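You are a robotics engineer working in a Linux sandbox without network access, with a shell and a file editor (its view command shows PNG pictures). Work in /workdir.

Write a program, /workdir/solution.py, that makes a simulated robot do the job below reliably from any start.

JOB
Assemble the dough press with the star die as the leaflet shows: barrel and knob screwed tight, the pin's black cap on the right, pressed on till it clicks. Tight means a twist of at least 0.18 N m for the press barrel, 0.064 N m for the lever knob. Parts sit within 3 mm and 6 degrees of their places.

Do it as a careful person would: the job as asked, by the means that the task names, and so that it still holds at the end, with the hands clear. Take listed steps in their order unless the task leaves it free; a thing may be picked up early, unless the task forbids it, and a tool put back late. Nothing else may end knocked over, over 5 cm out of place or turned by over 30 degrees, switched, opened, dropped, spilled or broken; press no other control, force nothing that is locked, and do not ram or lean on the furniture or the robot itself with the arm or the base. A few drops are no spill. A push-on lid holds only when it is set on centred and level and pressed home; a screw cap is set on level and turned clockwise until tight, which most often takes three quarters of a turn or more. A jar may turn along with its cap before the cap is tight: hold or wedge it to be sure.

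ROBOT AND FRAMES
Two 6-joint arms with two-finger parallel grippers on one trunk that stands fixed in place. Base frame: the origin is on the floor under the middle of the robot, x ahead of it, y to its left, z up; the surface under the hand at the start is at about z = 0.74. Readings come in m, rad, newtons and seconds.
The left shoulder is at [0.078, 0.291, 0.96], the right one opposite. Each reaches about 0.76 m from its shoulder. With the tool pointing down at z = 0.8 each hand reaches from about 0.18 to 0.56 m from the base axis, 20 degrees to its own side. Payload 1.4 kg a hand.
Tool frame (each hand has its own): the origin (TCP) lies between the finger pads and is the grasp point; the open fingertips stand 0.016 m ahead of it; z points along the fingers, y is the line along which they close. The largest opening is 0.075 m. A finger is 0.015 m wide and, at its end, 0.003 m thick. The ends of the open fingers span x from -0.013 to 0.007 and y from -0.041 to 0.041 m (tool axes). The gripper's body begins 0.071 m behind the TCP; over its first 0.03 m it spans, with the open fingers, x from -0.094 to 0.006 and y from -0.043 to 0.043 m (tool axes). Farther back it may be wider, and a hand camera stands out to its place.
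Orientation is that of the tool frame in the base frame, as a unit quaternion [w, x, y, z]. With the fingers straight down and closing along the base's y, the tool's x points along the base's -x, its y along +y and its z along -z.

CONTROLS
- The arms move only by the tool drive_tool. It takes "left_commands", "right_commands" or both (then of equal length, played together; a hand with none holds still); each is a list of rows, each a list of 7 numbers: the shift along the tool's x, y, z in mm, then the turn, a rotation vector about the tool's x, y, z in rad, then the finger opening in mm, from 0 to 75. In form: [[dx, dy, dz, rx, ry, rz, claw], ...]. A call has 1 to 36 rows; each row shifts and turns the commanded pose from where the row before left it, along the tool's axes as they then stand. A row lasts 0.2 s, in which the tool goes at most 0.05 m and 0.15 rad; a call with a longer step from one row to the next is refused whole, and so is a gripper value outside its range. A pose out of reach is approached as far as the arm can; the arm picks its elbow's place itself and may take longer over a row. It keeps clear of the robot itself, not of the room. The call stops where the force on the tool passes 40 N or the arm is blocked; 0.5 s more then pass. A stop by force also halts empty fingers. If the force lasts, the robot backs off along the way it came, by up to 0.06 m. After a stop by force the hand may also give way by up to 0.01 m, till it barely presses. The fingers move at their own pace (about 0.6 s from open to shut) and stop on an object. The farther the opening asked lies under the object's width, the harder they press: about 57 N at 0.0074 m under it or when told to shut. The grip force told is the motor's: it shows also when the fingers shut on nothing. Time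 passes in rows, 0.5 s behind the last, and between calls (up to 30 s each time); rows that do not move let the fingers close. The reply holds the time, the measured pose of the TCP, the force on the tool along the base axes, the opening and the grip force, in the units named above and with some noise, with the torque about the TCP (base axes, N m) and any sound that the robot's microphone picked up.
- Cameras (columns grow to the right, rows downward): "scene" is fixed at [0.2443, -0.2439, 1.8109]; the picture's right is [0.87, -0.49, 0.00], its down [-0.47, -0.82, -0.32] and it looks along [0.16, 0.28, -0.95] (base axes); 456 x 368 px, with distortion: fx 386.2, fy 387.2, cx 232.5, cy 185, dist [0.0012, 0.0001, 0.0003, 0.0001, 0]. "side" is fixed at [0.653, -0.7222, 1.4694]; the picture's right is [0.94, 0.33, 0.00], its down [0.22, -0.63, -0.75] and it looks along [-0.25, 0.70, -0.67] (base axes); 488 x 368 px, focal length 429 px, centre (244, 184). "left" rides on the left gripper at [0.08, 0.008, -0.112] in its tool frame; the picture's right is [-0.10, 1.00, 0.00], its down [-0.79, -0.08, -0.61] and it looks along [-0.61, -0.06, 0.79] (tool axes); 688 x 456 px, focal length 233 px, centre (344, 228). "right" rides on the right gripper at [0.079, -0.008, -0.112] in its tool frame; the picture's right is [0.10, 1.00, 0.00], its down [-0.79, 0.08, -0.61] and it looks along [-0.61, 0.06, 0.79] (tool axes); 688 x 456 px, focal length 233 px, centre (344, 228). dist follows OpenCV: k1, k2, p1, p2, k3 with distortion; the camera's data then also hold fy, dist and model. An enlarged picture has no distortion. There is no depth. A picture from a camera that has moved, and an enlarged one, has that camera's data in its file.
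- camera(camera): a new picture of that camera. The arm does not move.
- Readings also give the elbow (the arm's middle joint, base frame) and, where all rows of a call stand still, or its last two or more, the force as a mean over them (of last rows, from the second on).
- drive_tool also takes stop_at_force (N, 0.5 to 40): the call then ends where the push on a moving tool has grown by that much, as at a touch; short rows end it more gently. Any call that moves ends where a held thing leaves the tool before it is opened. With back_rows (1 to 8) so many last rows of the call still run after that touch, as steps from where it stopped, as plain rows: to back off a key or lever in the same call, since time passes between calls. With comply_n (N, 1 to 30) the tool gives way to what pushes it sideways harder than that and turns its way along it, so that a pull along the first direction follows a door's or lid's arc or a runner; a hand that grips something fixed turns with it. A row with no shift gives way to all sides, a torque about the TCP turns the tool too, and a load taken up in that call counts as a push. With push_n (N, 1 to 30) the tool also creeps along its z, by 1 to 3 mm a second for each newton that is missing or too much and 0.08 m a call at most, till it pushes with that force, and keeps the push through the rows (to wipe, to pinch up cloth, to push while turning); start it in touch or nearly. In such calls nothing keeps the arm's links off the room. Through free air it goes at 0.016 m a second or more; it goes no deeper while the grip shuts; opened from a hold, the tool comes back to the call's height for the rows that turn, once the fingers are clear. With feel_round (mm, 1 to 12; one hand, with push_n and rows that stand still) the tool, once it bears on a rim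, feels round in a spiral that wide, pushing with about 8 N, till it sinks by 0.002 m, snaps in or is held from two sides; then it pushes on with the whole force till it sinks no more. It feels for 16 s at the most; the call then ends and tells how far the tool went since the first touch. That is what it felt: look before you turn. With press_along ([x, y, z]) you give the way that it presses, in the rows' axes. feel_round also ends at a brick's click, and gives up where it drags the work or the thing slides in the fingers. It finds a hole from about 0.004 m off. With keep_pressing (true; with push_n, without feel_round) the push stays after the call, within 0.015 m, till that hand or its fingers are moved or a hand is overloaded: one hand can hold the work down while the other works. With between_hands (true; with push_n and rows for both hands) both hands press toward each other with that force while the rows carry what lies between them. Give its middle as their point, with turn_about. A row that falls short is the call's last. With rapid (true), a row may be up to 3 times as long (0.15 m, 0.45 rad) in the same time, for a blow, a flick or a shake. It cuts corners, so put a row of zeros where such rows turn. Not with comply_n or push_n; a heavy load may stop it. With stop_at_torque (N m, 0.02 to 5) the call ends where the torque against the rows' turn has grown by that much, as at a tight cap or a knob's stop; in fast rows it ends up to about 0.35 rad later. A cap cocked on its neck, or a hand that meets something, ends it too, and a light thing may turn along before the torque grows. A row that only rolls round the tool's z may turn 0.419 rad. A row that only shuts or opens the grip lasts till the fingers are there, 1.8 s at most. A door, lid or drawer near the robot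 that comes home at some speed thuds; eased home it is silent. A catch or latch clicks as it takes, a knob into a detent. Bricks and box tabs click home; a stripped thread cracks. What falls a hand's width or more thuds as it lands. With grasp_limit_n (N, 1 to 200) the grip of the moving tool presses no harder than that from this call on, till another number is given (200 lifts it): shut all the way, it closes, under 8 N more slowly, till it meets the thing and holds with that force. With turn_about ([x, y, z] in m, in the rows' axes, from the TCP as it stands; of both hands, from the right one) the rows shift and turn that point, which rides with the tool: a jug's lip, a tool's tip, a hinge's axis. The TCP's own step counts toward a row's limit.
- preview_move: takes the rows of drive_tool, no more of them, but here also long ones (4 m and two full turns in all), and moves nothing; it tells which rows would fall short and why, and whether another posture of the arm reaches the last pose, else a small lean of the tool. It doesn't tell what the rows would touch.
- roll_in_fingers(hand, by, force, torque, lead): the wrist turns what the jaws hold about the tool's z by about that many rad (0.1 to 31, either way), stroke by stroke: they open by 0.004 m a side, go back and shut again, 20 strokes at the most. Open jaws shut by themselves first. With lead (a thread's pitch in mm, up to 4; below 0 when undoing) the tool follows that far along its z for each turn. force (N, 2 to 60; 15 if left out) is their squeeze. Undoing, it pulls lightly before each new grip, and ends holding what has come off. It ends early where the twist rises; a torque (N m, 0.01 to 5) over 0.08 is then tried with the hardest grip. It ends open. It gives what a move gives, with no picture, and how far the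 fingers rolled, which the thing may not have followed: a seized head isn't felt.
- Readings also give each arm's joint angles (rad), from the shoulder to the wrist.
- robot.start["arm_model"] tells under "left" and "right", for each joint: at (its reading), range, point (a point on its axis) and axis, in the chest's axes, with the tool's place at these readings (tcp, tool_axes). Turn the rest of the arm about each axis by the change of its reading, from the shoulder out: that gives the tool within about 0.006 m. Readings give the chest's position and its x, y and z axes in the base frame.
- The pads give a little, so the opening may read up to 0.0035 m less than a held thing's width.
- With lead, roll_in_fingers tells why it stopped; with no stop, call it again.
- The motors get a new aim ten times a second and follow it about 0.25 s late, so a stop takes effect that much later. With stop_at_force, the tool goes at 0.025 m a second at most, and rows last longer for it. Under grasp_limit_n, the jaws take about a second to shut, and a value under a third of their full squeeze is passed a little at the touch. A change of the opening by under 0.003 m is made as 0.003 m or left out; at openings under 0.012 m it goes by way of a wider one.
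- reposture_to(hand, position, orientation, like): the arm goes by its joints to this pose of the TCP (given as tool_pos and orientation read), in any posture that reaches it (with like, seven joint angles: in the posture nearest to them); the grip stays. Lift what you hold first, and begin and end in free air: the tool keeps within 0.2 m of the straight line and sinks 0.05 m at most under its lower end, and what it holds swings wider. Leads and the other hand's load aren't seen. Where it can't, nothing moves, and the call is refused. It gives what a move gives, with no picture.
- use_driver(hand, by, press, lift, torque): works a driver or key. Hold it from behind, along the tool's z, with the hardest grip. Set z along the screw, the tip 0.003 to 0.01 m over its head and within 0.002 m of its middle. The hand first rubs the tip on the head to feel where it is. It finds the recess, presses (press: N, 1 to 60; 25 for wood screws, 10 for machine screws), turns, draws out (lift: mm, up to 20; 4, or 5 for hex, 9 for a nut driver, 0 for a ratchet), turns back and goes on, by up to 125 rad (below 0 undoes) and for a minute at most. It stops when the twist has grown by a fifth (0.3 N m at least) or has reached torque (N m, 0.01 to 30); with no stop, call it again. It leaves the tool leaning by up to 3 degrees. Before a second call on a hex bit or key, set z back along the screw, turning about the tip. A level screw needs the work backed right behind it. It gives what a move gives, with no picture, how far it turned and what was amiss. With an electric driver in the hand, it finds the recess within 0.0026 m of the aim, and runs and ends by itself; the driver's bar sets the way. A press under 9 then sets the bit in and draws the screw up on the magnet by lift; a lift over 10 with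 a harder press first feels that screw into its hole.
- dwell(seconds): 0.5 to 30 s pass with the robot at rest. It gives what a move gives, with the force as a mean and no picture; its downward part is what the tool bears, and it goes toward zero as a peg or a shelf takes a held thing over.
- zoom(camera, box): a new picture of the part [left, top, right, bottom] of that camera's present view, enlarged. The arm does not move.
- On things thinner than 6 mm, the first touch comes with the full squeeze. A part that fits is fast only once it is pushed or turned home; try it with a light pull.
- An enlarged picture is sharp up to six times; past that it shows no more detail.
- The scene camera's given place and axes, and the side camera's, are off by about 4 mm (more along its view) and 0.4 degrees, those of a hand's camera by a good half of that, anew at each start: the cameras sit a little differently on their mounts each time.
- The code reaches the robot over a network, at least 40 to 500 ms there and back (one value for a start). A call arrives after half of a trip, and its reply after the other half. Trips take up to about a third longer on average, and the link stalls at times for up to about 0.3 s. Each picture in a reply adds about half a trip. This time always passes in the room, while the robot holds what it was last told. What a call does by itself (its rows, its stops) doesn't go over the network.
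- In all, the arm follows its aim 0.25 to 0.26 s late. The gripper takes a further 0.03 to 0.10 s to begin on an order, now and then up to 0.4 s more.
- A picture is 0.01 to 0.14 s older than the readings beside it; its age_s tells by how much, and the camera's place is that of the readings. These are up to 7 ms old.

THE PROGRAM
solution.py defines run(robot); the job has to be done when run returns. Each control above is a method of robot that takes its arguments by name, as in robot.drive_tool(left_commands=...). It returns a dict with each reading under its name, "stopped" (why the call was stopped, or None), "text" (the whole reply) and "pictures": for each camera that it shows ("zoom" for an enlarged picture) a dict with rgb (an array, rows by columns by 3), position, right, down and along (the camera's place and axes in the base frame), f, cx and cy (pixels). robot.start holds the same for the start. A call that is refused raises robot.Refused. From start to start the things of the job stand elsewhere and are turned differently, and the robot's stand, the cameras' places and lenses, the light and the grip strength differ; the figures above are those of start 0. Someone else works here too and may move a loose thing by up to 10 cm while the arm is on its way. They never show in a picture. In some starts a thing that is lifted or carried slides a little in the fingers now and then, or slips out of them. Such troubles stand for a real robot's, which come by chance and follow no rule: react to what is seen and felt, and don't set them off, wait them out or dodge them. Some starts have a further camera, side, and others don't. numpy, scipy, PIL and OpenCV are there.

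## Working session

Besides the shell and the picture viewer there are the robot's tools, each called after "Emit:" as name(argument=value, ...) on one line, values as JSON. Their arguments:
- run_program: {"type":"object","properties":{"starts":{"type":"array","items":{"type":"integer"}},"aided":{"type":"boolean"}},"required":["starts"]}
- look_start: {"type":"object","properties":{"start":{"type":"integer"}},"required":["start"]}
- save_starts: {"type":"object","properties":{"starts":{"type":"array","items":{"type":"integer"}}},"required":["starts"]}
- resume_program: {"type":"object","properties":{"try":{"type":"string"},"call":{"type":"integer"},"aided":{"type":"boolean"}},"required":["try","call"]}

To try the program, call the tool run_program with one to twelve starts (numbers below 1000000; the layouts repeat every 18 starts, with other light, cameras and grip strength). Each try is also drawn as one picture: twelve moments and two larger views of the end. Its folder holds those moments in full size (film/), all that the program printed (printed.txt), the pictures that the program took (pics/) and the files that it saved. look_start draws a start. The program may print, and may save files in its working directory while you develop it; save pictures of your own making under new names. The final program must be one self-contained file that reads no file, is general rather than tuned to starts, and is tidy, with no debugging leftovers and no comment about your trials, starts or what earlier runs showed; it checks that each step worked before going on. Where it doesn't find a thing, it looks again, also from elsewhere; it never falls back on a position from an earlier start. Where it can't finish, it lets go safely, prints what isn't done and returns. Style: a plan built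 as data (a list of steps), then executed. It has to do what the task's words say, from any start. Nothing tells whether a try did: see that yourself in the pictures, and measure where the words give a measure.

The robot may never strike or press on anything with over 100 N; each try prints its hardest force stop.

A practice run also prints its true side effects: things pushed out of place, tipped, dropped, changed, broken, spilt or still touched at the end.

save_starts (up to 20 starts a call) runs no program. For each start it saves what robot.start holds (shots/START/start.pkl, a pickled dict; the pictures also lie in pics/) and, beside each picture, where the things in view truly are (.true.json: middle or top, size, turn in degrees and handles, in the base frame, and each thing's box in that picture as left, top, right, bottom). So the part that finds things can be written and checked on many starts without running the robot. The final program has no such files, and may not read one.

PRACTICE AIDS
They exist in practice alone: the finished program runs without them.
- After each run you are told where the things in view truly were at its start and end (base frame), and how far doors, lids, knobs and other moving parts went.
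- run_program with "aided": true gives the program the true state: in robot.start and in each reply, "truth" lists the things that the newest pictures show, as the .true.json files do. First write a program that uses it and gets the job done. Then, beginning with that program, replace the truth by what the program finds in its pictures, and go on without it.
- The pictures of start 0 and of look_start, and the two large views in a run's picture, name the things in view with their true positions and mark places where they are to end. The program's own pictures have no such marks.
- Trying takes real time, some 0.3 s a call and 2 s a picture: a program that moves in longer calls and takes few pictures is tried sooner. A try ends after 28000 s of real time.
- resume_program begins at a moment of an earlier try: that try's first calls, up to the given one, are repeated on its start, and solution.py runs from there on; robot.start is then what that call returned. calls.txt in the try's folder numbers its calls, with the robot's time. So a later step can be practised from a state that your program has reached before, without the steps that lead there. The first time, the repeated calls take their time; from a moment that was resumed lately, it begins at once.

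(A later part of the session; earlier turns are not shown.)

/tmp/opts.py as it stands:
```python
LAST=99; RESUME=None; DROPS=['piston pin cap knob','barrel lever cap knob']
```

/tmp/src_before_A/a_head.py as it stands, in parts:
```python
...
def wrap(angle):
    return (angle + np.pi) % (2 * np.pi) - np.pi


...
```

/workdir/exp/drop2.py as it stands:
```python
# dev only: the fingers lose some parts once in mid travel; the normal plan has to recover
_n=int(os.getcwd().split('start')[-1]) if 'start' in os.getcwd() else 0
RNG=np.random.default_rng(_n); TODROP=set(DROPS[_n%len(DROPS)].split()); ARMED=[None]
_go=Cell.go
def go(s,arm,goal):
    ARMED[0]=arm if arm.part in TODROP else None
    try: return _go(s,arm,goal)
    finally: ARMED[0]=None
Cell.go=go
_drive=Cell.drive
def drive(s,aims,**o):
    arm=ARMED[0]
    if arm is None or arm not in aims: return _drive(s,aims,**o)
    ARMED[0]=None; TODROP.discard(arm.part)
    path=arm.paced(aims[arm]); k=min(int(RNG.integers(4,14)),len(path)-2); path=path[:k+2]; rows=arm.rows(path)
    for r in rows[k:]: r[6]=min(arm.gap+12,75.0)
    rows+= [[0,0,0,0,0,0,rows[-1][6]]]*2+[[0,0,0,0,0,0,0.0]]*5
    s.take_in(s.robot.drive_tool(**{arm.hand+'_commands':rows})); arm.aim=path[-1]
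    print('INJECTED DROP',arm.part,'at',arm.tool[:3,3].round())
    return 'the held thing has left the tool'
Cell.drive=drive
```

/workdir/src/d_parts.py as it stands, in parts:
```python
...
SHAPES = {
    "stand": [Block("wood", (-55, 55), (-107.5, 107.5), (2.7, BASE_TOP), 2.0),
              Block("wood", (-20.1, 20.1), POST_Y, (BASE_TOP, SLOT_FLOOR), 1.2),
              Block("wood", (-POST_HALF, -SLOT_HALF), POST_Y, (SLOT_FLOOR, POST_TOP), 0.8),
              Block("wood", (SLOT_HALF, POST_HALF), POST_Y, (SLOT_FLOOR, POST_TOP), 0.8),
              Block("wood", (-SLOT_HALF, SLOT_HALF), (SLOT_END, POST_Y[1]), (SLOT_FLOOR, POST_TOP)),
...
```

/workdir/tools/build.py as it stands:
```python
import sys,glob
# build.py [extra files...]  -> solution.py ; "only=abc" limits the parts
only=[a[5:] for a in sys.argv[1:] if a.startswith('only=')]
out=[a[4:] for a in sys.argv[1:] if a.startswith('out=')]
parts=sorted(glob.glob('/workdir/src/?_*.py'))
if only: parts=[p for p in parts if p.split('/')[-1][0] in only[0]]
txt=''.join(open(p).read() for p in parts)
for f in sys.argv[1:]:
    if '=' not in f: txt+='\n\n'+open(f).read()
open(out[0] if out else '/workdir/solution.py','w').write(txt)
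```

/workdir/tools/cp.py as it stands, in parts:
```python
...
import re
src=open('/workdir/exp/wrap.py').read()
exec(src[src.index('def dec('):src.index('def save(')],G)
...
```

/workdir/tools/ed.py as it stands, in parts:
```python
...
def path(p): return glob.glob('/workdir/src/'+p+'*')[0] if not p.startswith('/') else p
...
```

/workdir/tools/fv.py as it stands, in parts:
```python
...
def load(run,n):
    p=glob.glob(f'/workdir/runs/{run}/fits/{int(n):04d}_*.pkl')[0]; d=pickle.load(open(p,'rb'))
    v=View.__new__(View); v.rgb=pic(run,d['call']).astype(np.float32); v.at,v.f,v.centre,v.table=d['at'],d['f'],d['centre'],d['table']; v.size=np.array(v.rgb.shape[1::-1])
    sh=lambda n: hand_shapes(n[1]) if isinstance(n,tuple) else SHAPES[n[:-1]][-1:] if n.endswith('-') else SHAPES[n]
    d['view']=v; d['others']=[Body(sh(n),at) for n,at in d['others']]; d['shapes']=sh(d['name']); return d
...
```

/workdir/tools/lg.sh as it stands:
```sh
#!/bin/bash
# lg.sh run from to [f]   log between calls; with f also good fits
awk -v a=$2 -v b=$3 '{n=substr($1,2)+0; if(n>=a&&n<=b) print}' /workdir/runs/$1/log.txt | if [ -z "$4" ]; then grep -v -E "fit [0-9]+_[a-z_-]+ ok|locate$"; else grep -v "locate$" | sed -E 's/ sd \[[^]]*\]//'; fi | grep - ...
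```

```bash
cd /workdir; cat > tools/drop.sh <<'E'
#!/bin/bash
cd /workdir; r=None; [ -n "$2" ] && r="'/workdir/runs/$2'"
echo "LAST=${3:-99}; RESUME=$r; DROPS=$1" > /tmp/opts.py
python3 tools/build.py /tmp/opts.py exp/wrap.py exp/drop2.py && cd /tmp && python3 -c "import sys; sys.path.insert(0,'/workdir'); sys.dont_write_bytecode=True; import solution"
E
ls runs/036_start2/cp_26* runs/036_start15/cp_42*; sed -n '262,266p' runs/036_start2/calls.txt; tools/drop.sh "['pin cap knob']" 036_start2/cp_264.pkl 12
```

```text
runs/036_start15/cp_429.pkl
runs/036_start2/cp_264.pkl
runs/036_start2/cp_269.pkl
262 542.1 s camera
263 543.1 s zoom
264 544.0 s camera
265 544.9 s camera
266 547.0 s drive_tool
```

Emit:
resume_program(try="036_start2", call=264, aided=true)

```text
start 2: the program ran to its end; ended at 779 s after 112 calls; force stops 0; side effects: none; picture: runs/037_start2/film.png
truly, at the start (base frame, m): press stand middle [0.55, -0.004, 0.837], turned -80.0 degrees; catch dish middle [0.351, 0.069, 0.751], turned 118.0 degrees; star die middle [0.347, -0.071, 0.747], turned -156.0 degrees; press piston middle [0.545, -0.242, 0.777], turned 45.0 degrees; press lever middle [0.465, 0.244, 0.756], turned 18.0 degrees; pivot pin middle [0.601, 0.148, 0.78], turned 118.0 degrees; press barrel middle [0.647, -0.137, 0.766], turned -109.0 degrees; pin cap middle [0.512, -0.161, 0.749], turned 43.0 degrees; lever knob middle [0.427, -0.135, 0.757], turned 18.0 degrees; noodle die middle [0.378, -0.2, 0.747], turned 90.0 degrees; salt dough tub middle [0.408, -0.43, 0.771], turned -78.0 degrees; door lever middle [0.138, 0.472, 1.021], turned to -0.0 degrees (shut 0.0, open 40.0); pin block middle [0.601, 0.148, 0.762], turned -62.0 degrees;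 play colour box middle [0.533, -0.425, 0.765], turned -97.0 degrees
truly, at the end (base frame, m): press stand middle [0.497, 0.02, 0.837], turned -109.0 degrees; catch dish middle [0.491, 0.023, 0.771], turned 122.0 degrees; star die middle [0.49, 0.022, 0.826], turned -132.0 degrees; press piston middle [0.49, 0.022, 0.87], turned 90.0 degrees; press lever middle [0.411, 0.207, 0.756], turned -99.0 degrees; pivot pin middle [0.601, 0.148, 0.78], turned 118.0 degrees; press barrel middle [0.49, 0.022, 0.85], turned 155.0 degrees; pin cap middle [0.512, -0.161, 0.749], turned 43.0 degrees; lever knob middle [0.427, -0.135, 0.757], turned 18.0 degrees; pin block middle [0.601, 0.148, 0.762], turned -62.0 degrees; door lever middle [0.138, 0.472, 1.021], turned to -0.0 degrees (shut 0.0, open 40.0); noodle die middle [0.378, -0.2, 0.747], turned 90.0 degrees
truly, parts that move: door lever turns from 0 (shut) to 40 (open) degrees: -0 at the start, -0 to -0 on the way, -0 at the end; door turns from 0 (shut) to 100 (open) degrees: 0 at the start, 0 to 0 on the way, 0 at the end; brown carton left bottom flap turns from 90 (shut) to 0 (open) degrees: 0 at the start, 0 to 0 on the way, 0 at the end; brown carton front bottom flap turns from 90 (shut) to 0 (open) degrees: 0 at the start, 0 to 0 on the way, 0 at the end; brown carton left wall turns from 90 (shut) to 0 (open) degrees: 2 at the start, 2 to 2 on the way, 2 at the end; brown carton left top flap turns from 90 (shut) to 0 (open) degrees: 0 at the start, 0 to 0 on the way, 0 at the end
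[270 559s] trouble with 'put the piston in the barrel': the right arm did not get where it was sent
[364 756s] trouble with 'lay the lever in the slot': the left arm was stopped: stopped in row 5 (left hand): the held thing left the tool; the commanded pose is now the measured one
   + 0.3 * (name == "lever" and stud_evidence(view, fit.at, others)) for fit in fits])
                                 ~~~~~~~~~~~~~^^^^^^^^^^^^^^^^^^^^^^
  File "solution.py", line 1501, in stud_evidence
    fit = Fit([view], stud, freedom(0.7, 0), others + [bar], search=False)
  File "solution.py", line 2726, in fit_init
    pickle.dump(dict(call=getattr(v,'call',None),at=v.at,f=v.f,centre=v.centre,table=v.table,name=name,guess=body.at,modes=modes,result=s.at,others=[(shape_name(o.shapes),o.at) for o in others]),open(f'fits/{tag}.pkl','wb'))
                                                                                                                                                      ~~~~~~~~~~^^^^^^^^^^
  File "solution.py", line 2719, in shape_name
    return ('hand',float(shapes[-2].corners[:,1].min()*2))
                         ~~~~~~^^^^
IndexError: list index out of range

end 376 778s cpu 14
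```

```bash
cd /workdir; python3 - <<'E'
import sys; sys.path.insert(0,'/workdir/tools'); from ed import *
sub('/workdir/exp/wrap.py',"""    return ('hand',float""","""        if len(shapes)==1 and shapes[0] is sh[0]: return n+'+'
    return ('hand',float""")
sub('/workdir/tools/fv.py',"""if n.endswith('-') else""","""if n.endswith('-') else SHAPES[n[:-1]][:1] if n.endswith('+') else""")
E
tools/lg.sh 037_start2 264 372 | grep -v rate_poses | cut -c1-200; awk '$1>=265 && $1<=272 || $1>=355 && $1<=366' runs/037_start2/moves.txt | cut -c1-200; tools/lg.sh 037_start2 355 365 f
```

```text
[264 544s] STEP 8 put the piston in the barrel cpu 0
[265 544s] plan_haul piston .. -> <piston right hold 19 mark 0.40 rest (array([381., -324., 757.]), 90)> 
[266 552s] LAG right [5. -6. 35. -24. -7. 8.] [[4.0, -9.0, 15.0, -10.0, -1.0, -2.0], [4.0, 14.0, 13.0, 10.0, 7.0, 3.0]] go
[268 555s] LAG right [8. -9. 54. -36. -8. 2.] [[4.0, -9.0, 15.0, -10.0, -1.0, -2.0], [4.0, 14.0, 13.0, 10.0, 7.0, 3.0]] settle
[269 557s] LAG right [6. -12. 64. -37. -2. 3.] [[4.0, -12.0, 17.0, -12.0, -1.0, -2.0], [4.0, 11.0, 15.0, 12.0, 7.0, 3.0]] glide
[270 559s] TROUBLE the right arm did not get where it was sent check_arrival<ca<move<glide<settle<close_on<pick<fetch<drop_in
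[270 559s] PRINT trouble with 'put the piston in the barrel': the right arm did not get where it was sent
[275 569s] survey .. 
[276 569s] STEP 8 put the piston in the barrel cpu 3
[277 569s] plan_haul piston .. -> <piston right hold 19 mark 0.40 rest (array([381., -324., 757.]), 90)> 
[293 603s] pick <piston right hold 19 mark 0.40 rest (array([381., -324., 757.]), 90)> 
[302 624s] put_down <piston right hold 19 mark 0.40 rest (array([381., -324., 757.]), 90)> 
[303 624s] plan_haul piston .. -> <piston right hold 7 mark 0.62 rest None> 
[314 644s] pick <piston right hold 7 mark 0.62 rest None> 
[324 667s] LAG right [-4. -1. 17. -31. 1. 5.] [[-2.0, 1.0, -1.0, 1.0, -0.0, -2.0], [5.0, 14.0, 9.0, 13.0, 4.0, 5.0]] glide
[328 675s] slide right off [-1.7 2.6 0.7]
[328 675s] enter right 51 8 -> [488.9 22.6 832.6 -0. 0.1 -109.1] 
[329 679s] slide right 3.00 off [-3.4 0.7 3.7]
[329 679s] bottom right -2 -> .. 
[331 682s] TRUE-MOVE press piston 6 mm to [490. 22. 870.] tilt 0
[334 685s] inspect piston right .. -> (right, [-0.4 1.5 0.9 -0.5 -0.3 -0.]) 
[334 685s] true stand [497. 20. -109.] believed [495.76 20.46 -109.04] barrel [0.4 -7.3 110.] piston [0.4 -7.3 130.]
[334 685s] STEP 9 lay the lever in the slot cpu 7
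[335 685s] plan_haul lever .. -> <lever left hold 2 mark 0.56 rest (array([410., 210., 740.]), 0)> 
[346 717s] pick <lever left hold 2 mark 0.56 rest (array([410., 210., 740.]), 0)> 
[356 740s] put_down <lever left hold 2 mark 0.56 rest (array([410., 210., 740.]), 0)> 
[357 740s] plan_haul lever .. -> <lever left hold 38 mark 0.75 rest None> 
[364 756s] STOP drive_tool stopped in row 5 (left hand): the held thing left the tool; the commanded pose is now the measured one
[364 756s] TROUBLE the left arm was stopped: stopped in row 5 (left hand): the held thing left the tool; the commanded pose is now the measured one move<pick<fetch<lay_lever
[364 756s] PRINT trouble with 'lay the lever in the slot': the left arm was stopped: stopped in row 5 (left hand): the held thing left the tool; the commanded pose is now the measured one
[372 770s] survey .. 
266 {} right n20 claw 54 pos [ 623.3 -187.7  812.2] F [-4.9 -1.  -0.4] T [ 0.01 -0.02  0.03] gap 53.6 grip 0.1
268 {} right n4 claw 54 pos [ 623.1 -179.1  776.5] F [-2.7 -0.6  0.9] T [-0.03 -0.01 -0.03] gap 53.6 grip 0.0
269 {} right n6 claw 54 pos [ 625.4 -175.2  767.8] F [0.5 0.5 1. ] T [-0.04  0.02  0.  ] gap 53.6 grip 0.1
271 {} left n3 claw 62 pos [ 110.6  181.4 1010.6] F [ 0.4 -0.1  0.9] T [-0.02 -0.02 -0.02] gap 61.7 grip 0.0
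272 {} right n3 claw 54 pos [ 624.9 -176.4  766.8] F [1.3 0.5 0.9] T [-0.01 -0.03 -0.04] gap 53.6 grip 0.2
355 {} left n5 claw 42 pos [410.2 204.6 802.2] F [-1.  -1.  -0.6] T [-0.04  0.    0.02] gap 41.6 grip 0.1
358 {} left n8 claw 42 pos [385.2 207.9 811.8] F [ 1.8 -0.9 -0.7] T [0.03 0.04 0.02] gap 41.6 grip 0.0
360 {} left n4 claw 42 pos [386.  206.5 779.2] F [-0.2 -0.2  0.6] T [0.01 0.06 0.02] gap 41.6 grip 0.1
361 {} left n7 claw 42 pos [386.  206.8 764.9] F [-0.3 -0.2  1.3] T [0.01 0.02 0.02] gap 41.6 grip 0.1
363 {'grasp_limit_n': 45.0} left n1 claw 0 pos [386.  206.6 764.9] F [0.1 0.3 2.1] T [0.02 0.1  0.02] gap 15.8 grip 38.1
364 {} left n5 claw 0 pos [386.9 205.1 809.9] F [-0.8  1.2 -0.1] T [-0.02  0.01  0.01] gap 0.0 grip 46.4
365 {} left n3 claw 0 pos [386.6 204.9 809.5] F [-0.5  0.4 -0.1] T [ 0.   -0.02  0.01] gap 0.0 grip 46.3
366 {} left n1 claw 42 pos [386.8 205.  809.6] F [-0.4 -0.1 -0.2] T [-0.02 -0.01 -0.03] gap 42.4 grip 0.1
[356 740s] fit 0021_lever ok sup 0.90 cov 0.81 n 221 f 370 moved [-0.7 -2.3 -0.1 -0.1 -0. 0.1] sight
[356 740s] put_down <lever left hold 2 mark 0.56 rest (array([410., 210., 740.]), 0)> 
[357 740s] plan_haul lever .. -> <lever left hold 38 mark 0.75 rest None> 
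[359 745s] fit 0022_lever ok sup 0.93 cov 0.83 n 329 f 440 moved [0.8 2.5 -1.3 -0.1 -0. 0.2] sight
[362 750s] fit 0023_lever ok sup 0.93 cov 0.86 n 430 f 474 moved [-0.8 0.1 -2.6 -0.1 0.2 0.2] sight
[364 756s] STOP drive_tool stopped in row 5 (left hand): the held thing left the tool; the commanded pose is now the measured one
[364 756s] TROUBLE the left arm was stopped: stopped in row 5 (left hand): the held thing left the tool; the commanded pose is now the measured one move<pick<fetch<lay_lever
[364 756s] PRINT trouble with 'lay the lever in the slot': the left arm was stopped: stopped in row 5 (left hand): the held thing left the tool; the commanded pose is now the measured one
```

```bash
cd /workdir; ls; wc -l src/*; ls runs | tail -20; ls tools
```

```text
exp
pics
runs
shots
solution.py
src
start0
tools
view
   116 src/a_head.py
    52 src/b_kin.py
   173 src/c_shapes.py
   142 src/d_parts.py
   258 src/e_vision.py
   211 src/f_arms.py
   289 src/g_cell.py
   293 src/h_survey.py
   206 src/i_grips.py
   152 src/j_handle.py
   211 src/k_stand.py
   466 src/l_steps.py
    98 src/m_plan.py
  2667 total
031_start6
031_start8
032_start10
032_start11
032_start8
032_start9
033_start0
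033_start11
033_start2
033_start5
033_start7
033_start9
034_start0
035_start10
035_start12
035_start16
035_start8
036_start15
036_start2
037_start2
am.py
bp.py
build.py
cp.py
dev.sh
dims.pkl
dr.py
drop.sh
ed.py
err.pkl
fake.py
fv.py
lay.py
lay2.py
lg.sh
lib.py
m1.py
m2.py
m3.py
m4.py
m5.py
m6.py
m7.py
mont.py
ortho.py
py
r1.py
r2.py
raw.py
refit.py
rf.py
t1.py
t10.py
t11.py
t12.py
t13.py
t14.py
t15.py
t16.py
t17.py
t18.py
t19.py
t2.py
t20.py
t21.py
t22.py
t23.py
t24.py
t25.py
t26.py
t27.py
t3.py
t4.py
t5.py
t6.py
t7.py
t8.py
t9.py
top.py
```

```bash
cd /workdir; cat src/a_head.py src/f_arms.py src/g_cell.py
```

```text
"""Assembles the dough press. Lengths are in millimetres, angles in radians, poses are 4x4 matrices."""
import itertools
from contextlib import suppress

import cv2
import numpy as np
from scipy.ndimage import maximum_filter1d, median_filter, minimum_filter1d
from scipy.spatial import ConvexHull
from scipy.spatial.distance import cdist
from scipy.spatial.transform import Rotation

TABLE_Z = 740.0
EX, EY, EZ = np.eye(3)
DEG = np.pi / 180


class Trouble(Exception):
    """A step did not work."""


class NoWay(Trouble):
    """A planning function has found no way; it can be asked again when things stand otherwise."""

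    def __init__(self, purpose, plan):
        super().__init__(f"no way to {purpose}")
        self.plan = plan


def planned(purpose, plan):
    result = plan()
    if result is None:
        raise NoWay(purpose, plan)
    return result


# ---------------------------------------------------------------- poses

def unit(v):
    v = np.asarray(v, float)
    return v / np.maximum(np.linalg.norm(v, axis=-1, keepdims=True), 1e-12)


def pose(rotation=None, place=(0, 0, 0)):
    out = np.eye(4)
    if rotation is not None:
        out[:3, :3] = rotation
    out[:3, 3] = place
    return out


def shift(x=0.0, y=0.0, z=0.0):
    return pose(None, (x, y, z))


def turn(axis, angle=1.0):
    return pose(cv2.Rodrigues(np.asarray(axis, float) * angle)[0])


def turns(axis, angles):
    """A stack of turns about one unit axis."""
    angles, cross = np.asarray(angles, float)[..., None, None], np.zeros((4, 4))
    cross[:3, :3] = np.cross(np.eye(3), axis)
    return np.eye(4) + np.sin(angles) * cross + (1 - np.cos(angles)) * cross @ cross


def invert(a):
    return pose(a[:3, :3].T, -a[:3, :3].T @ a[:3, 3])


def carry(a, points):
    points = np.asarray(points, float)
    return points @ np.swapaxes(a[..., :3, :3], -1, -2) + (a[:, None, :3, 3] if a.ndim > 2 else a[:3, 3])


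def rotvec(a):
    return Rotation.from_matrix(a[:3, :3]).as_rotvec()


def step_pose(v):
    """Pose of a shift v[:3] and a rotation vector v[3:]."""
    return pose(turn(v[3:6])[:3, :3], v[:3])


def step_between(a, b):
    d = invert(a) @ b
    return np.r_[d[:3, 3], rotvec(d)]


def blend(a, b, share):
    return a @ step_pose(step_between(a, b) * share)


def yaw_of(a):
    return np.arctan2(a[1, 0], a[0, 0])


def wrap(angle):
    return (angle + np.pi) % (2 * np.pi) - np.pi


def angle_between(u, v):
    return np.arccos(np.clip(unit(u) @ unit(v), -1, 1))


def swing(u, v):
    """The least rotation that takes direction u to direction v."""
    return turn(unit(np.cross(u, v)), angle_between(u, v))


def on_table(x, y, yaw=0.0):
    return shift(x, y, TABLE_Z) @ turn(EZ, yaw)


def down(yaw=0.0, pitch=0.0, lean=0.0):
    """Tool pointing down with its body toward yaw; pitch swings the fingers that way, lean to the left of it."""
    return turn(EZ, yaw) @ turn(EX, lean) @ turn(EY, np.pi - pitch)


# ---------------------------------------------------------------- where the hands truly are

def root(covariance):
    """Rows whose sum, each taken a normally distributed number of times, has this covariance."""
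    return np.linalg.cholesky(covariance).T


def spread(shifts, turns_in_degrees):
    return np.diag(np.r_[np.broadcast_to(shifts, 3), np.broadcast_to(turns_in_degrees, 3) * DEG] ** 2)


class Calibration:
    """A Kalman filter for what the readings miss, fed by views of the stand.

    For each arm it holds the joints' offsets and gains, the foot's place and the camera's mount; then the stand's place.
    """
    ARM_SPREAD = np.r_[np.array([1, 1, 1, 2.5, 2, 2.5]) * DEG, [0.012] * 6, 7, 7, 3, 2.2, 2.2, 2.2, [0.25 * DEG] * 3]
    TYPICAL_JOINTS = np.array([0, 0.7, -0.2, 0.8, 0, 0])
    SLICES = {"left": slice(0, 21), "right": slice(21, 42)}

    def __init__(self):
        self.state, self.learned = np.zeros(45), False
        self.covariance = np.diag(np.r_[self.ARM_SPREAD, self.ARM_SPREAD, 0, 0, 0] ** 2)

    def frames(self, hand, joints, state=None):
        own = (self.state if state is None else state)[self.SLICES[hand]]
        true_joints = joints + own[:6] + own[6:12] * (joints - self.TYPICAL_JOINTS)
        return [shift(*own[12:15]) @ frame for frame in joint_frames(hand, true_joints)]

    def joints(self, hand, tool):
        """What the joints read when the tool truly is at this pose."""
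        own = self.state[self.SLICES[hand]]
        return (joints_for(hand, shift(*-own[12:15]) @ tool) - own[:6] + own[6:12] * self.TYPICAL_JOINTS) / (1 + own[6:12])

    def camera(self, arm, state=None):
        own = (self.state if state is None else state)[self.SLICES[arm.hand]]
        return self.frames(arm.hand, arm.joints, state)[-1] @ arm.mount @ step_pose(own[15:21])

    def set_stand(self, at, doubt):
        self.state[42:] = at[0, 3], at[1, 3], yaw_of(at)
        self.covariance[42:], self.covariance[:, 42:] = 0, 0
        self.doubt_stand(doubt)

    def doubt_stand(self, doubt):
        self.covariance[42:, 42:] += np.diag([doubt, doubt, doubt / 100]) ** 2

    def stand(self, state=None):
        return on_table(*(self.state if state is None else state)[42:])

    def rates(self, sight):
        """How a pose in a camera's frame, given as a function of the state, changes with the state."""
        base = sight(self.state)
        return np.array([step_between(base, sight(self.state + step)) for step in 1e-4 * np.eye(45)]).T * 1e4

    def doubt(self, sight):
        rates = self.rates(sight)
        return rates @ self.covariance @ rates.T + spread(0.7, 0.2)

    def learn(self, sight, seen, doubt, remaining):
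        """Takes in a seen pose, whose covariance was doubt before the fit and is remaining after it."""
        rates, before = self.rates(sight), self.state
        gain = self.covariance @ rates.T @ np.linalg.inv(doubt)
        for _ in range(3):
            self.state = before + gain @ (step_between(sight(self.state), seen) + rates @ (self.state - before))
        self.covariance, self.learned = self.covariance - gain @ (doubt - remaining) @ gain.T, True


# ---------------------------------------------------------------- the arms

OPEN = 75.0
STIFFNESS = np.array([80, 80, 80, 10, 10, 10])


class Lag:
    """How far each joint rests behind its aim: a bias, and the trail of its friction against its last motion."""

    def __init__(self):
        self.state = np.c_[np.zeros(6), [0.005, 0.012, 0.009, 0.008, 0.006, 0.006]]
        self.covariance = np.tile(np.diag([0.008, 0.003]) ** 2, (6, 1, 1))

    def at(self, signs):
        return self.state[:, 0] + signs * self.state[:, 1]

    def doubt_bias(self):
        self.covariance[:, 0, 0] += 0.015 ** 2

    def forget_bias(self):
        self.state[:, 0], self.covariance[:, 0], self.covariance[:, :, 0] = 0, 0, 0
        self.covariance[:, 0, 0] = 0.006 ** 2

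    def learn(self, signs, moved, lags):
        surprises = lags - self.at(signs)
        for j in np.flatnonzero((signs * moved > 0.002) | (signs * surprises > 0.004)):
            rates, doubt = np.array([1, signs[j]]), self.covariance[j] + np.eye(2) * 0.001 ** 2
            variance = rates @ doubt @ rates + 0.0035 ** 2
            gain = doubt @ rates / variance
            self.state[j] += gain * np.clip(surprises[j], -2.5 * variance ** 0.5, 2.5 * variance ** 0.5)
            self.covariance[j] = doubt - np.outer(gain, rates @ doubt)
        self.state = np.clip(self.state, [-0.03, 0.002], [0.03, 0.026])


class Arm:
    """An arm's readings and the joint angles it was last told (aim), which are only roughly known while it is adrift.

    It may carry a part, by one of that part's holds; load is its body in the tool frame.
    To get free of the work, it spreads its fingers to opening and goes straight to exit.
    """

    def __init__(self, hand, start, calibration):
        self.hand, self.calibration, self.lag = hand, calibration, Lag()
        self.read(start)
        self.aim, self.claw, self.opening, self.exit = self.joints, OPEN, OPEN, None
        self.part, self.hold, self.load, self.adrift = None, None, None, True
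        self.mount = invert(tool_at(hand, self.joints)) @ View(start["pictures"][hand]).at

    def read(self, reply):
        side, self.readings = SIDES[self.hand], reply[self.hand + "_joint angles"]
        joints = (np.delete(self.readings, 2) - np.pi / 2 * np.array([0, 0, 1, 0, 1, 0])) * [-side, 1, 1, 1, side, -side]
        place = tool_at(self.hand, joints)[:3, 3]
        rates = jacobian(self.hand, joints, place)[:3]
        self.joints = joints + np.linalg.pinv(rates) @ (reply[self.hand + "_tool_pos"] - place / 1000)
        self.gap = 1000 * reply[self.hand + "_finger_gap"]
        self.force, self.torque = np.array(reply[self.hand + "_force"]), np.array(reply[self.hand + "_torque"])

    @property
    def tool(self):
        return self.calibration.frames(self.hand, self.joints)[-1]

    @property
    def engaged(self):
        return self.exit is not None

    @property
    def tip(self):
        """The point of the held part that goes in first, in the tool frame."""
        return carry(self.load.at, (0, 72 if self.part == "lever" else 0, 0))

    def joints_for(self, tool):
        return self.calibration.joints(self.hand, tool)

    def balls(self, joints, gap=None, load=None):
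        """For a stack of postures, the balls that cover the arm, its hand and a load."""
        frames = self.calibration.frames(self.hand, np.atleast_2d(joints))
        carried = hand_balls(max(self.gap, self.claw) if gap is None else gap)
        carried = carried if load is None else np.r_[carried, load.balls()]
        return np.concatenate([carry_balls(frames[-1], carried), link_balls(frames)], 1)

    def gaps(self, balls, joints=None):
        """The free space between each ball and this arm, as it stands or in another posture."""
        own = self.balls(self.joints if joints is None else joints, load=self.load)[0]
        own = np.r_[own[own[:, 3] > 5], own[own[:, 3] <= 5][::5] + [0, 0, 0, 5]]
        out, reach = np.full(len(balls), ROOMY), balls[:, 3:] + 50 + ROOMY
        near = np.flatnonzero(((balls[:, :3] > own[:, :3].min(0) - reach) & (balls[:, :3] < own[:, :3].max(0) + reach)).all(1))
        if len(near):
            out[near] = np.minimum((cdist(balls[near, :3], own[:, :3]) - own[:, 3]).min(1) - balls[near, 3], ROOMY)
        return out

    def line(self, tool, pace=10.0, about=(0, 0, 0)):
        """Postures, one a row, that take a point of the tool straight to its place at that pose, pace mm a row."""
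        a, b = self.tool @ shift(*about), tool @ shift(*about)
        step = step_between(a, b)
        count = int(max(np.linalg.norm(step[:3]), 250 * np.linalg.norm(step[3:])) / pace) + 1
        return self.joints_for(np.array([a @ step_pose(step * (i + 1) / count) for i in range(count)]) @ invert(shift(*about)))

    def lead(self, path, knock=0.0):
        """Aims that make the joints follow a path in spite of friction, and the way in which each turns last.

        Slight knocks keep slow joints from sticking.
        """
        path = np.r_[[self.joints], path]
        signs = np.sign(np.diff(path, axis=0)) * (np.ptp(path, axis=0) > 0.002)
        signs = np.r_[signs[:1], signs]
        aims = path + self.lag.at(signs)
        if knock:
            aims = np.r_[aims + knock * signs * (-1) ** np.arange(len(aims))[::-1, None], aims[-1:]]
        return aims, signs[-1]

    def strain(self, joints, force, about=(0, 0, 0), torque=(0, 0, 0)):
        """How far the aim has to lie beyond a posture for a point of the tool to exert a force (base axes)."""
        rates = jacobian(self.hand, joints, carry(tool_at(self.hand, joints), about))
        return rates.T @ np.r_[force, torque] / STIFFNESS

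    def paced(self, aims):
        """The aims, with more between them where a step is too long for a row."""
        aims = np.r_[[self.aim], aims]
        while (counts := (row_lengths(self.hand, aims) / 49).astype(int) + 1).max() > 1:
            aims = np.concatenate([aims[:1]] + [np.linspace(a, b, count + 1)[1:] for a, b, count in zip(aims, aims[1:], counts)])
        return aims[1:]

    def rows(self, aims):
        tools = tool_at(self.hand, np.r_[[self.aim], aims])
        return [[*map(float, step_between(a, b)), float(self.claw)] for a, b in zip(tools, tools[1:])]


def row_lengths(hand, postures):
    """The tool's steps between postures in mm, with turns counted as the robot limits them."""
    tools = tool_at(hand, postures)
    steps = np.array([step_between(a, b) for a, b in zip(tools, tools[1:])])
    return np.maximum(np.linalg.norm(steps[:, :3], axis=1), 333 * np.linalg.norm(steps[:, 3:], axis=1))


def eased(hand, postures, pace):
    """Postures, one a row, that lead through the given ones with a soft start and stop, at most pace mm a row."""
    fine = np.concatenate([postures[:1]] + [np.linspace(a, b, 13)[1:] for a, b in zip(postures, postures[1:])])
    way = np.r_[0, np.cumsum(row_lengths(hand, fine) + 1e-6)]
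    speeds = np.ones(int(way[-1] / pace) + 2)
    speeds[[0, -1]] = 0.5
    marks = np.cumsum(speeds) / speeds.sum() * way[-1]
    return np.stack([np.interp(marks, way, column) for column in fine.T], 1)


# ---------------------------------------------------------------- moving and looking

# The postures in which an arm is out of the other one's way, and out of the scene camera's sight of the table.
PARKED = {hand: joints_for(hand, shift(225, 335 * side, 1010) @ down(0, 5 * DEG)) for hand, side in SIDES.items()}
TUCKED = {hand: joints_for(hand, shift(112, 180 * side, 1010) @ down(-66 * DEG * side)) for hand, side in SIDES.items()}


class Cell:
    """The robot and what it knows of the things before it.

    A familiar thing, once seen, may have toppled when it is found anew; till that is looked into, it is unsure.
    Mirages are places where a closer look did not bear a finding out.
    """

    def __init__(self, robot):
        self.robot, self.calibration = robot, Calibration()
        self.arms = {hand: Arm(hand, robot.start, self.calibration) for hand in SIDES}
        self.table_colours = {name: View(picture).table for name, picture in robot.start["pictures"].items()}
        self.loose, self.mounted, self.doubted, self.lost_stand = {}, {}, set(), True
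        self.familiar, self.unsure, self.mirages = set(), set(), []
        self.backdrop, self.clutter, self.reserved, self.inland = Backdrop(), [], [], np.zeros(GRID.shape[:2])
        self.random, self.troubles, self.heard = np.random.default_rng(0), 0, ""

    @property
    def stand(self):
        return self.calibration.stand()

    def other(self, arm):
        return next(other for other in self.arms.values() if other is not arm)

    def holder(self, name):
        return next((arm for arm in self.arms.values() if arm.part == name), None)

    def knows(self, name):
        if name == "stand":
            return not self.lost_stand
        return name in self.loose or name in self.mounted or self.holder(name) is not None

    def bodies(self, without=()):
        """The parts that no hand holds. Loose ones are known in the base frame, mounted ones in the stand's."""
        poses = {"stand": self.stand, **self.loose, **{name: self.stand @ at for name, at in self.mounted.items()}}
        return [Body(SHAPES[name], at) for name, at in poses.items() if name not in without and not self.holder(name)]

    def clearance(self, arm, joints, gap=None, load=None, without=(), later=False):
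        """For each posture, the free space to the things around and that to the table; later, an idle arm is parked."""
        balls, other = arm.balls(joints, gap, load), self.other(arm)
        flat = balls.reshape(-1, 4)
        gaps = [thing.gaps(flat) for thing in self.bodies(without) + self.clutter + [self.backdrop, ROOM]]
        gaps.append(other.gaps(flat, PARKED[other.hand] if later and not other.engaged else None))
        return np.min(gaps, 0).reshape(balls.shape[:2]).min(1), (balls[..., 2] - balls[..., 3]).min(1) - TABLE_Z

    # ------------------------------------------------------------ moves

    def drive(self, aims, **options):
        """Plays aims for one arm or both, a row each; returns why it was stopped, if it was."""
        if not all(np.isfinite(path).all() and joint_room(path).min() > -0.15 for path in aims.values()):
            raise Trouble("a move leads out of reach")
        aims = {arm: arm.paced(path) for arm, path in aims.items()}
        count = max(map(len, aims.values()))
        aims = {arm: np.r_[path, np.repeat(path[-1:], count - len(path), 0)] for arm, path in aims.items()}
        for first in range(0, count, 36):
            pieces = {arm: path[first:first + 36] for arm, path in aims.items()}
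            reply = self.robot.drive_tool(**{arm.hand + "_commands": arm.rows(piece) for arm, piece in pieces.items()}, **options)
            self.take_in(reply)
            for arm, piece in pieces.items():
                arm.aim = piece[-1]
                if reply["stopped"]:
                    arm.aim, arm.adrift = arm.joints, True
                    arm.lag.doubt_bias()
            if reply["stopped"]:
                return reply["stopped"]
        return None

    def take_in(self, reply):
        self.heard += reply["text"]
        for arm in self.arms.values():
            if arm.hand + "_tool_pos" in reply:
                arm.read(reply)

    def realign(self, arm):
        """Tells an arm in free air to stay where it is, which makes its aim known exactly."""
        arm.aim, arm.adrift, tool = arm.joints, False, tool_at(arm.hand, arm.joints)
        with suppress(self.robot.Refused):
            self.take_in(self.robot.reposture_to(hand=arm.hand, position=(tool[:3, 3] / 1000).tolist(), like=list(arm.readings),
                                                 orientation=np.roll(Rotation.from_matrix(tool[:3, :3]).as_quat(), 1).tolist()))
            arm.lag.forget_bias()

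    def move(self, arm, path, knock=0.0, free=False):
        """Follows postures; a slow move through free air also tells how the joints lag."""
        before, (aims, signs) = arm.joints, arm.lead(path, knock)
        stopped = self.drive({arm: aims})
        if stopped:
            raise Trouble(f"the {arm.hand} arm was stopped: {stopped}")
        if free:
            self.check_arrival(arm)
            arm.lag.learn(signs, arm.joints - before, arm.aim - arm.joints)

    def glide(self, arm, tool, pace=3.0, about=(0, 0, 0), free=True):
        self.move(arm, arm.line(tool, pace, about), 0.004, free)

    def settle(self, arm, tool, within=1.5, about=(0, 0, 8)):
        """Goes straight to a pose in free air until a point of the tool is near enough; returns how far off it is."""
        def off():
            return np.linalg.norm((carry(arm.tool, about) - carry(tool, about)) * [1, 1, 0.7])

        if off() > 20:
            self.move(arm, arm.line(blend(arm.tool, tool, 1 - 9 / off()), 12, about), free=True)
        for _ in range(4):
            self.glide(arm, tool, about=about)
            if off() < within:
                break
        return off()

    def relax(self, arm):
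        """Takes the strain out of an arm."""
        self.drive({arm: np.linspace(arm.aim, arm.joints + arm.lag.at(0), 4)[1:]})

    def set_claw(self, arm, claw, **options):
        arm.claw = claw
        self.drive({arm: np.array([arm.aim])}, **options)

    def is_free(self, arm, postures, ends):
        """Whether a path keeps its distance, which may be less near its ends."""
        path = np.r_[postures[:1], eased(arm.hand, postures, 14.0)]
        if joint_room(path).min() < min(0.02, joint_room(postures[[0, -1]]).min() - 1e-6):
            return False
        way = 14.0 * np.arange(len(path))
        need = np.minimum(np.minimum(ends[0] + 0.1 * way, ends[1] + 0.1 * way[::-1]) - 3, 16)
        return all((np.minimum(*self.clearance(arm, path[i::4], load=arm.load)) >= need[i::4]).all()
                   for i in range(min(4, len(path))))

    def retreats(self, arm, posture, count):
        """Random postures that lie back along the fingers and up from a given one."""
        tool = self.calibration.frames(arm.hand, posture)[-1]
        return arm.joints_for(np.array([shift(z=up) @ tool @ shift(z=-back) for up, back in self.random.uniform(0, 90, (count, 2))]))

    def route(self, arm, start, goal):
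        """Postures to pass through on a free way between two postures, or None."""
        ends = np.minimum(*self.clearance(arm, np.array([start, goal]), load=arm.load))
        if self.is_free(arm, np.array([start, goal]), ends):
            return np.array([start, goal])
        for count, size, retreat in ((1, 0.12, 0), (2, 0.12, 0), (0, 0, 1), (1, 0.3, 0), (1, 0.2, 1), (2, 0.25, 0), (2, 0.4, 1)):
            shares = np.sort(self.random.uniform(-0.1, 1.1, (150, count, 1)), 1).clip(0, 1)
            vias = start + shares * (goal - start) + size * (self.random.normal(size=(150, count, 6)) - [0, 0.8, 0, 0.6, 0, 0])
            if retreat:
                vias = np.concatenate([self.retreats(arm, start, 150)[:, None], vias, self.retreats(arm, goal, 150)[:, None]], 1)
            routes = sorted((np.r_[[start], via, [goal]] for via in vias if joint_room(via).min() > 0.05),
                            key=lambda postures: np.linalg.norm(np.diff(postures, axis=0) * [2, 2, 1.5, 1, 1, 0.7], axis=1).sum())
            for postures in routes[:70]:
                if (np.minimum(*self.clearance(arm, postures[1:-1], load=arm.load)).min() > 14
                        and self.is_free(arm, postures, ends)):
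                    return postures
        return None

    def go(self, arm, goal):
        """Moves by the joints along a free way, which may lead through the arm's parking place; a load goes slowly."""
        arm.exit = None
        if arm.adrift:
            self.realign(arm)
        if self.other(arm).gaps(arm.balls(goal, load=arm.load)[0]).min() > 0:
            for stops in ([arm.joints, goal], [arm.joints, PARKED[arm.hand], goal]):
                routes = [self.route(arm, a, b) for a, b in zip(stops, stops[1:])]
                if all(route is not None for route in routes):
                    self.move(arm, np.concatenate([eased(arm.hand, route, 18.0 if arm.part else 38.0) for route in routes]))
                    return self.check_arrival(arm)
        raise Trouble(f"no free way for the {arm.hand} arm")

    def check_arrival(self, arm):
        if np.abs(arm.aim - arm.joints).max() > 0.06:
            self.realign(arm)
            raise Trouble(f"the {arm.hand} arm did not get where it was sent")

    def rest(self, arm, postures):
        """Takes an arm out of the way."""
        if np.abs(arm.joints - postures[arm.hand]).max() > 0.1:
            self.go(arm, postures[arm.hand])

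    def travel(self, arm, tool):
        """Goes to a tool pose; an idle arm makes way."""
        goal, other = arm.joints_for(tool), self.other(arm)
        if joint_room(goal) < 0:
            raise Trouble("a place is out of reach")
        ahead = arm.balls(np.linspace(arm.joints, goal, 8), load=arm.load).reshape(-1, 4)
        if not other.engaged and other.gaps(ahead + [0, 0, 0, 15]).min() < ROOMY:
            try:
                self.rest(other, PARKED)
            except Trouble:
                self.rest(arm, PARKED)
                self.rest(other, PARKED)
        self.go(arm, goal)

    # ------------------------------------------------------------ looks

    def picture(self, camera, whole=None, points=None, most=3.0):
        """A new view from a camera; given its whole view and some points, enlarged on these."""
        if points is not None:
            pixels = whole.pixels(points)
            low, high = np.clip(pixels.min(0), 0, whole.size), np.clip(pixels.max(0), 0, whole.size)
            size = whole.size * max(((high - low) / whole.size).max(), 1 / most)
            if size[0] < 0.85 * whole.size[0]:
                corner = np.clip((low + high - size) / 2, 0, whole.size - size)
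                box = [int(v) for v in (*corner, *(corner + size))]
                return View(self.robot.zoom(camera=camera, box=box)["pictures"]["zoom"], self.table_colours[camera])
        return View(self.robot.camera(camera=camera)["pictures"][camera], self.table_colours[camera])

    def blank_view(self, arm):
        view = View(self.robot.start["pictures"][arm.hand], self.table_colours[arm.hand])
        view.at = self.calibration.camera(arm)
        return view

    def look(self, arm, bodies=None, margin=12.0, most=3.0):
        """A view from a hand's camera, enlarged on some bodies."""
        view = self.picture(arm.hand, self.blank_view(arm), bodies and around(bodies, margin), most)
        view.at = self.calibration.camera(arm)
        return view

    def hiding(self, without):
        """All that may hide a part from a camera."""
        hands = [Body(hand_shapes(arm.gap), arm.tool) for arm in self.arms.values()]
        loads = [Body(arm.load.shapes, arm.tool @ arm.load.at) for arm in self.arms.values() if arm.load and arm.part not in without]
        return self.bodies(without) + hands + loads

    def sight(self, arm, view, shapes, place, own_doubt, without, least=0.0):
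        """Fits shapes whose pose is a function of the calibration's state, and learns from it. Returns the pose or None."""
        def relative(state):
            return invert(self.calibration.camera(arm, state)) @ place(state)

        view.at = self.calibration.camera(arm)
        doubt = self.calibration.doubt(relative) + own_doubt
        fit = Fit([view], Body(shapes, place(self.calibration.state)), root(doubt), self.hiding(without))
        if not fit.good or fit.support < least:
            return None
        seen = invert(view.at) @ fit.at
        self.calibration.learn(relative, seen, doubt, fit.remaining)
        view.at = self.calibration.camera(arm)
        return view.at @ seen

    def see_stand(self, arm, view=None):
        """The stand's pose as a hand's camera sees it."""
        for doubt in (0, 4):
            self.calibration.doubt_stand(doubt)
            view = view or self.look(arm, [Body(SHAPES["stand"], self.stand)], 12 + 3 * doubt)
            seen = self.sight(arm, view, SHAPES["stand"], self.calibration.stand, spread(0.3, 0.2), ["stand"], 0.55)
            if seen is not None:
                return seen
            view = None
        self.lost_stand = True
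        raise Trouble("the stand is not where it was")

    def see_loose(self, arm, name):
        """Measures where a loose thing rests, as this hand sees it."""
        at = self.loose[name]
        body = showing(name, at)
        middle = on_table(*body.corners().mean(0)[:2])
        for doubt in (5.0, 13.0):
            modes = freedom((doubt, doubt, 0), (0, 0, doubt), invert(at) @ middle)
            seen = self.sight(arm, self.look(arm, [body], 2.5 * doubt + 6), body.shapes, lambda state: at, modes.T @ modes, [name])
            if seen is not None:
                moved = seen @ invert(at) @ middle
                self.loose[name] = on_table(*moved[:2, 3], yaw_of(moved)) @ invert(middle) @ at
                return self.loose[name]
        self.mirages.append((name, self.loose.pop(name)))
        raise Trouble(f"the {name} is not where it was")

    def see_mounted(self, arm, name, stand, view=None, looser=0.0):
        """Measures how a part sits on the stand, as just seen by this hand; False if it is not seen there."""
        body, (shifts, tilts) = Body(SHAPES[name], stand @ self.mounted[name]), PLAY[name]
        view = view or self.look(arm, [body], 10 + 3 * looser)
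        hinge = invert(SEATS[name]) @ shift(*PIVOT) if name == "lever" else None
        fit = Fit([view], body, freedom(np.add(shifts, looser), np.add(tilts, 1.5 * looser), hinge), self.hiding([name]))
        if fit.good:
            self.mounted[name] = invert(stand) @ fit.at
        return fit.good

    def see_load(self, arm):
        """Measures how the held part sits in the fingers; False if it is not seen there."""
        body, best = Body(arm.load.shapes, arm.tool @ arm.load.at), None
        for doubt in (1.0, 3.0, 7.0):
            view = self.look(arm, [body], 6 * doubt + 4, 5.0)
            modes = freedom((min(2 * doubt, 8), 1.5, min(2 * doubt, 8)), (0.7, 2 * doubt, 0.7), invert(arm.load.at))
            fit = Fit([view], body, modes, self.hiding([arm.part]))
            best = fit if fit.likely and (best is None or fit.support > best.support + 0.05) else best
            if best and best.support > 0.6 and (doubt > 1 or np.abs(best.amounts).max() < 2):
                break
        if best:
            arm.load.at = invert(arm.tool) @ best.at
        return best is not None
```

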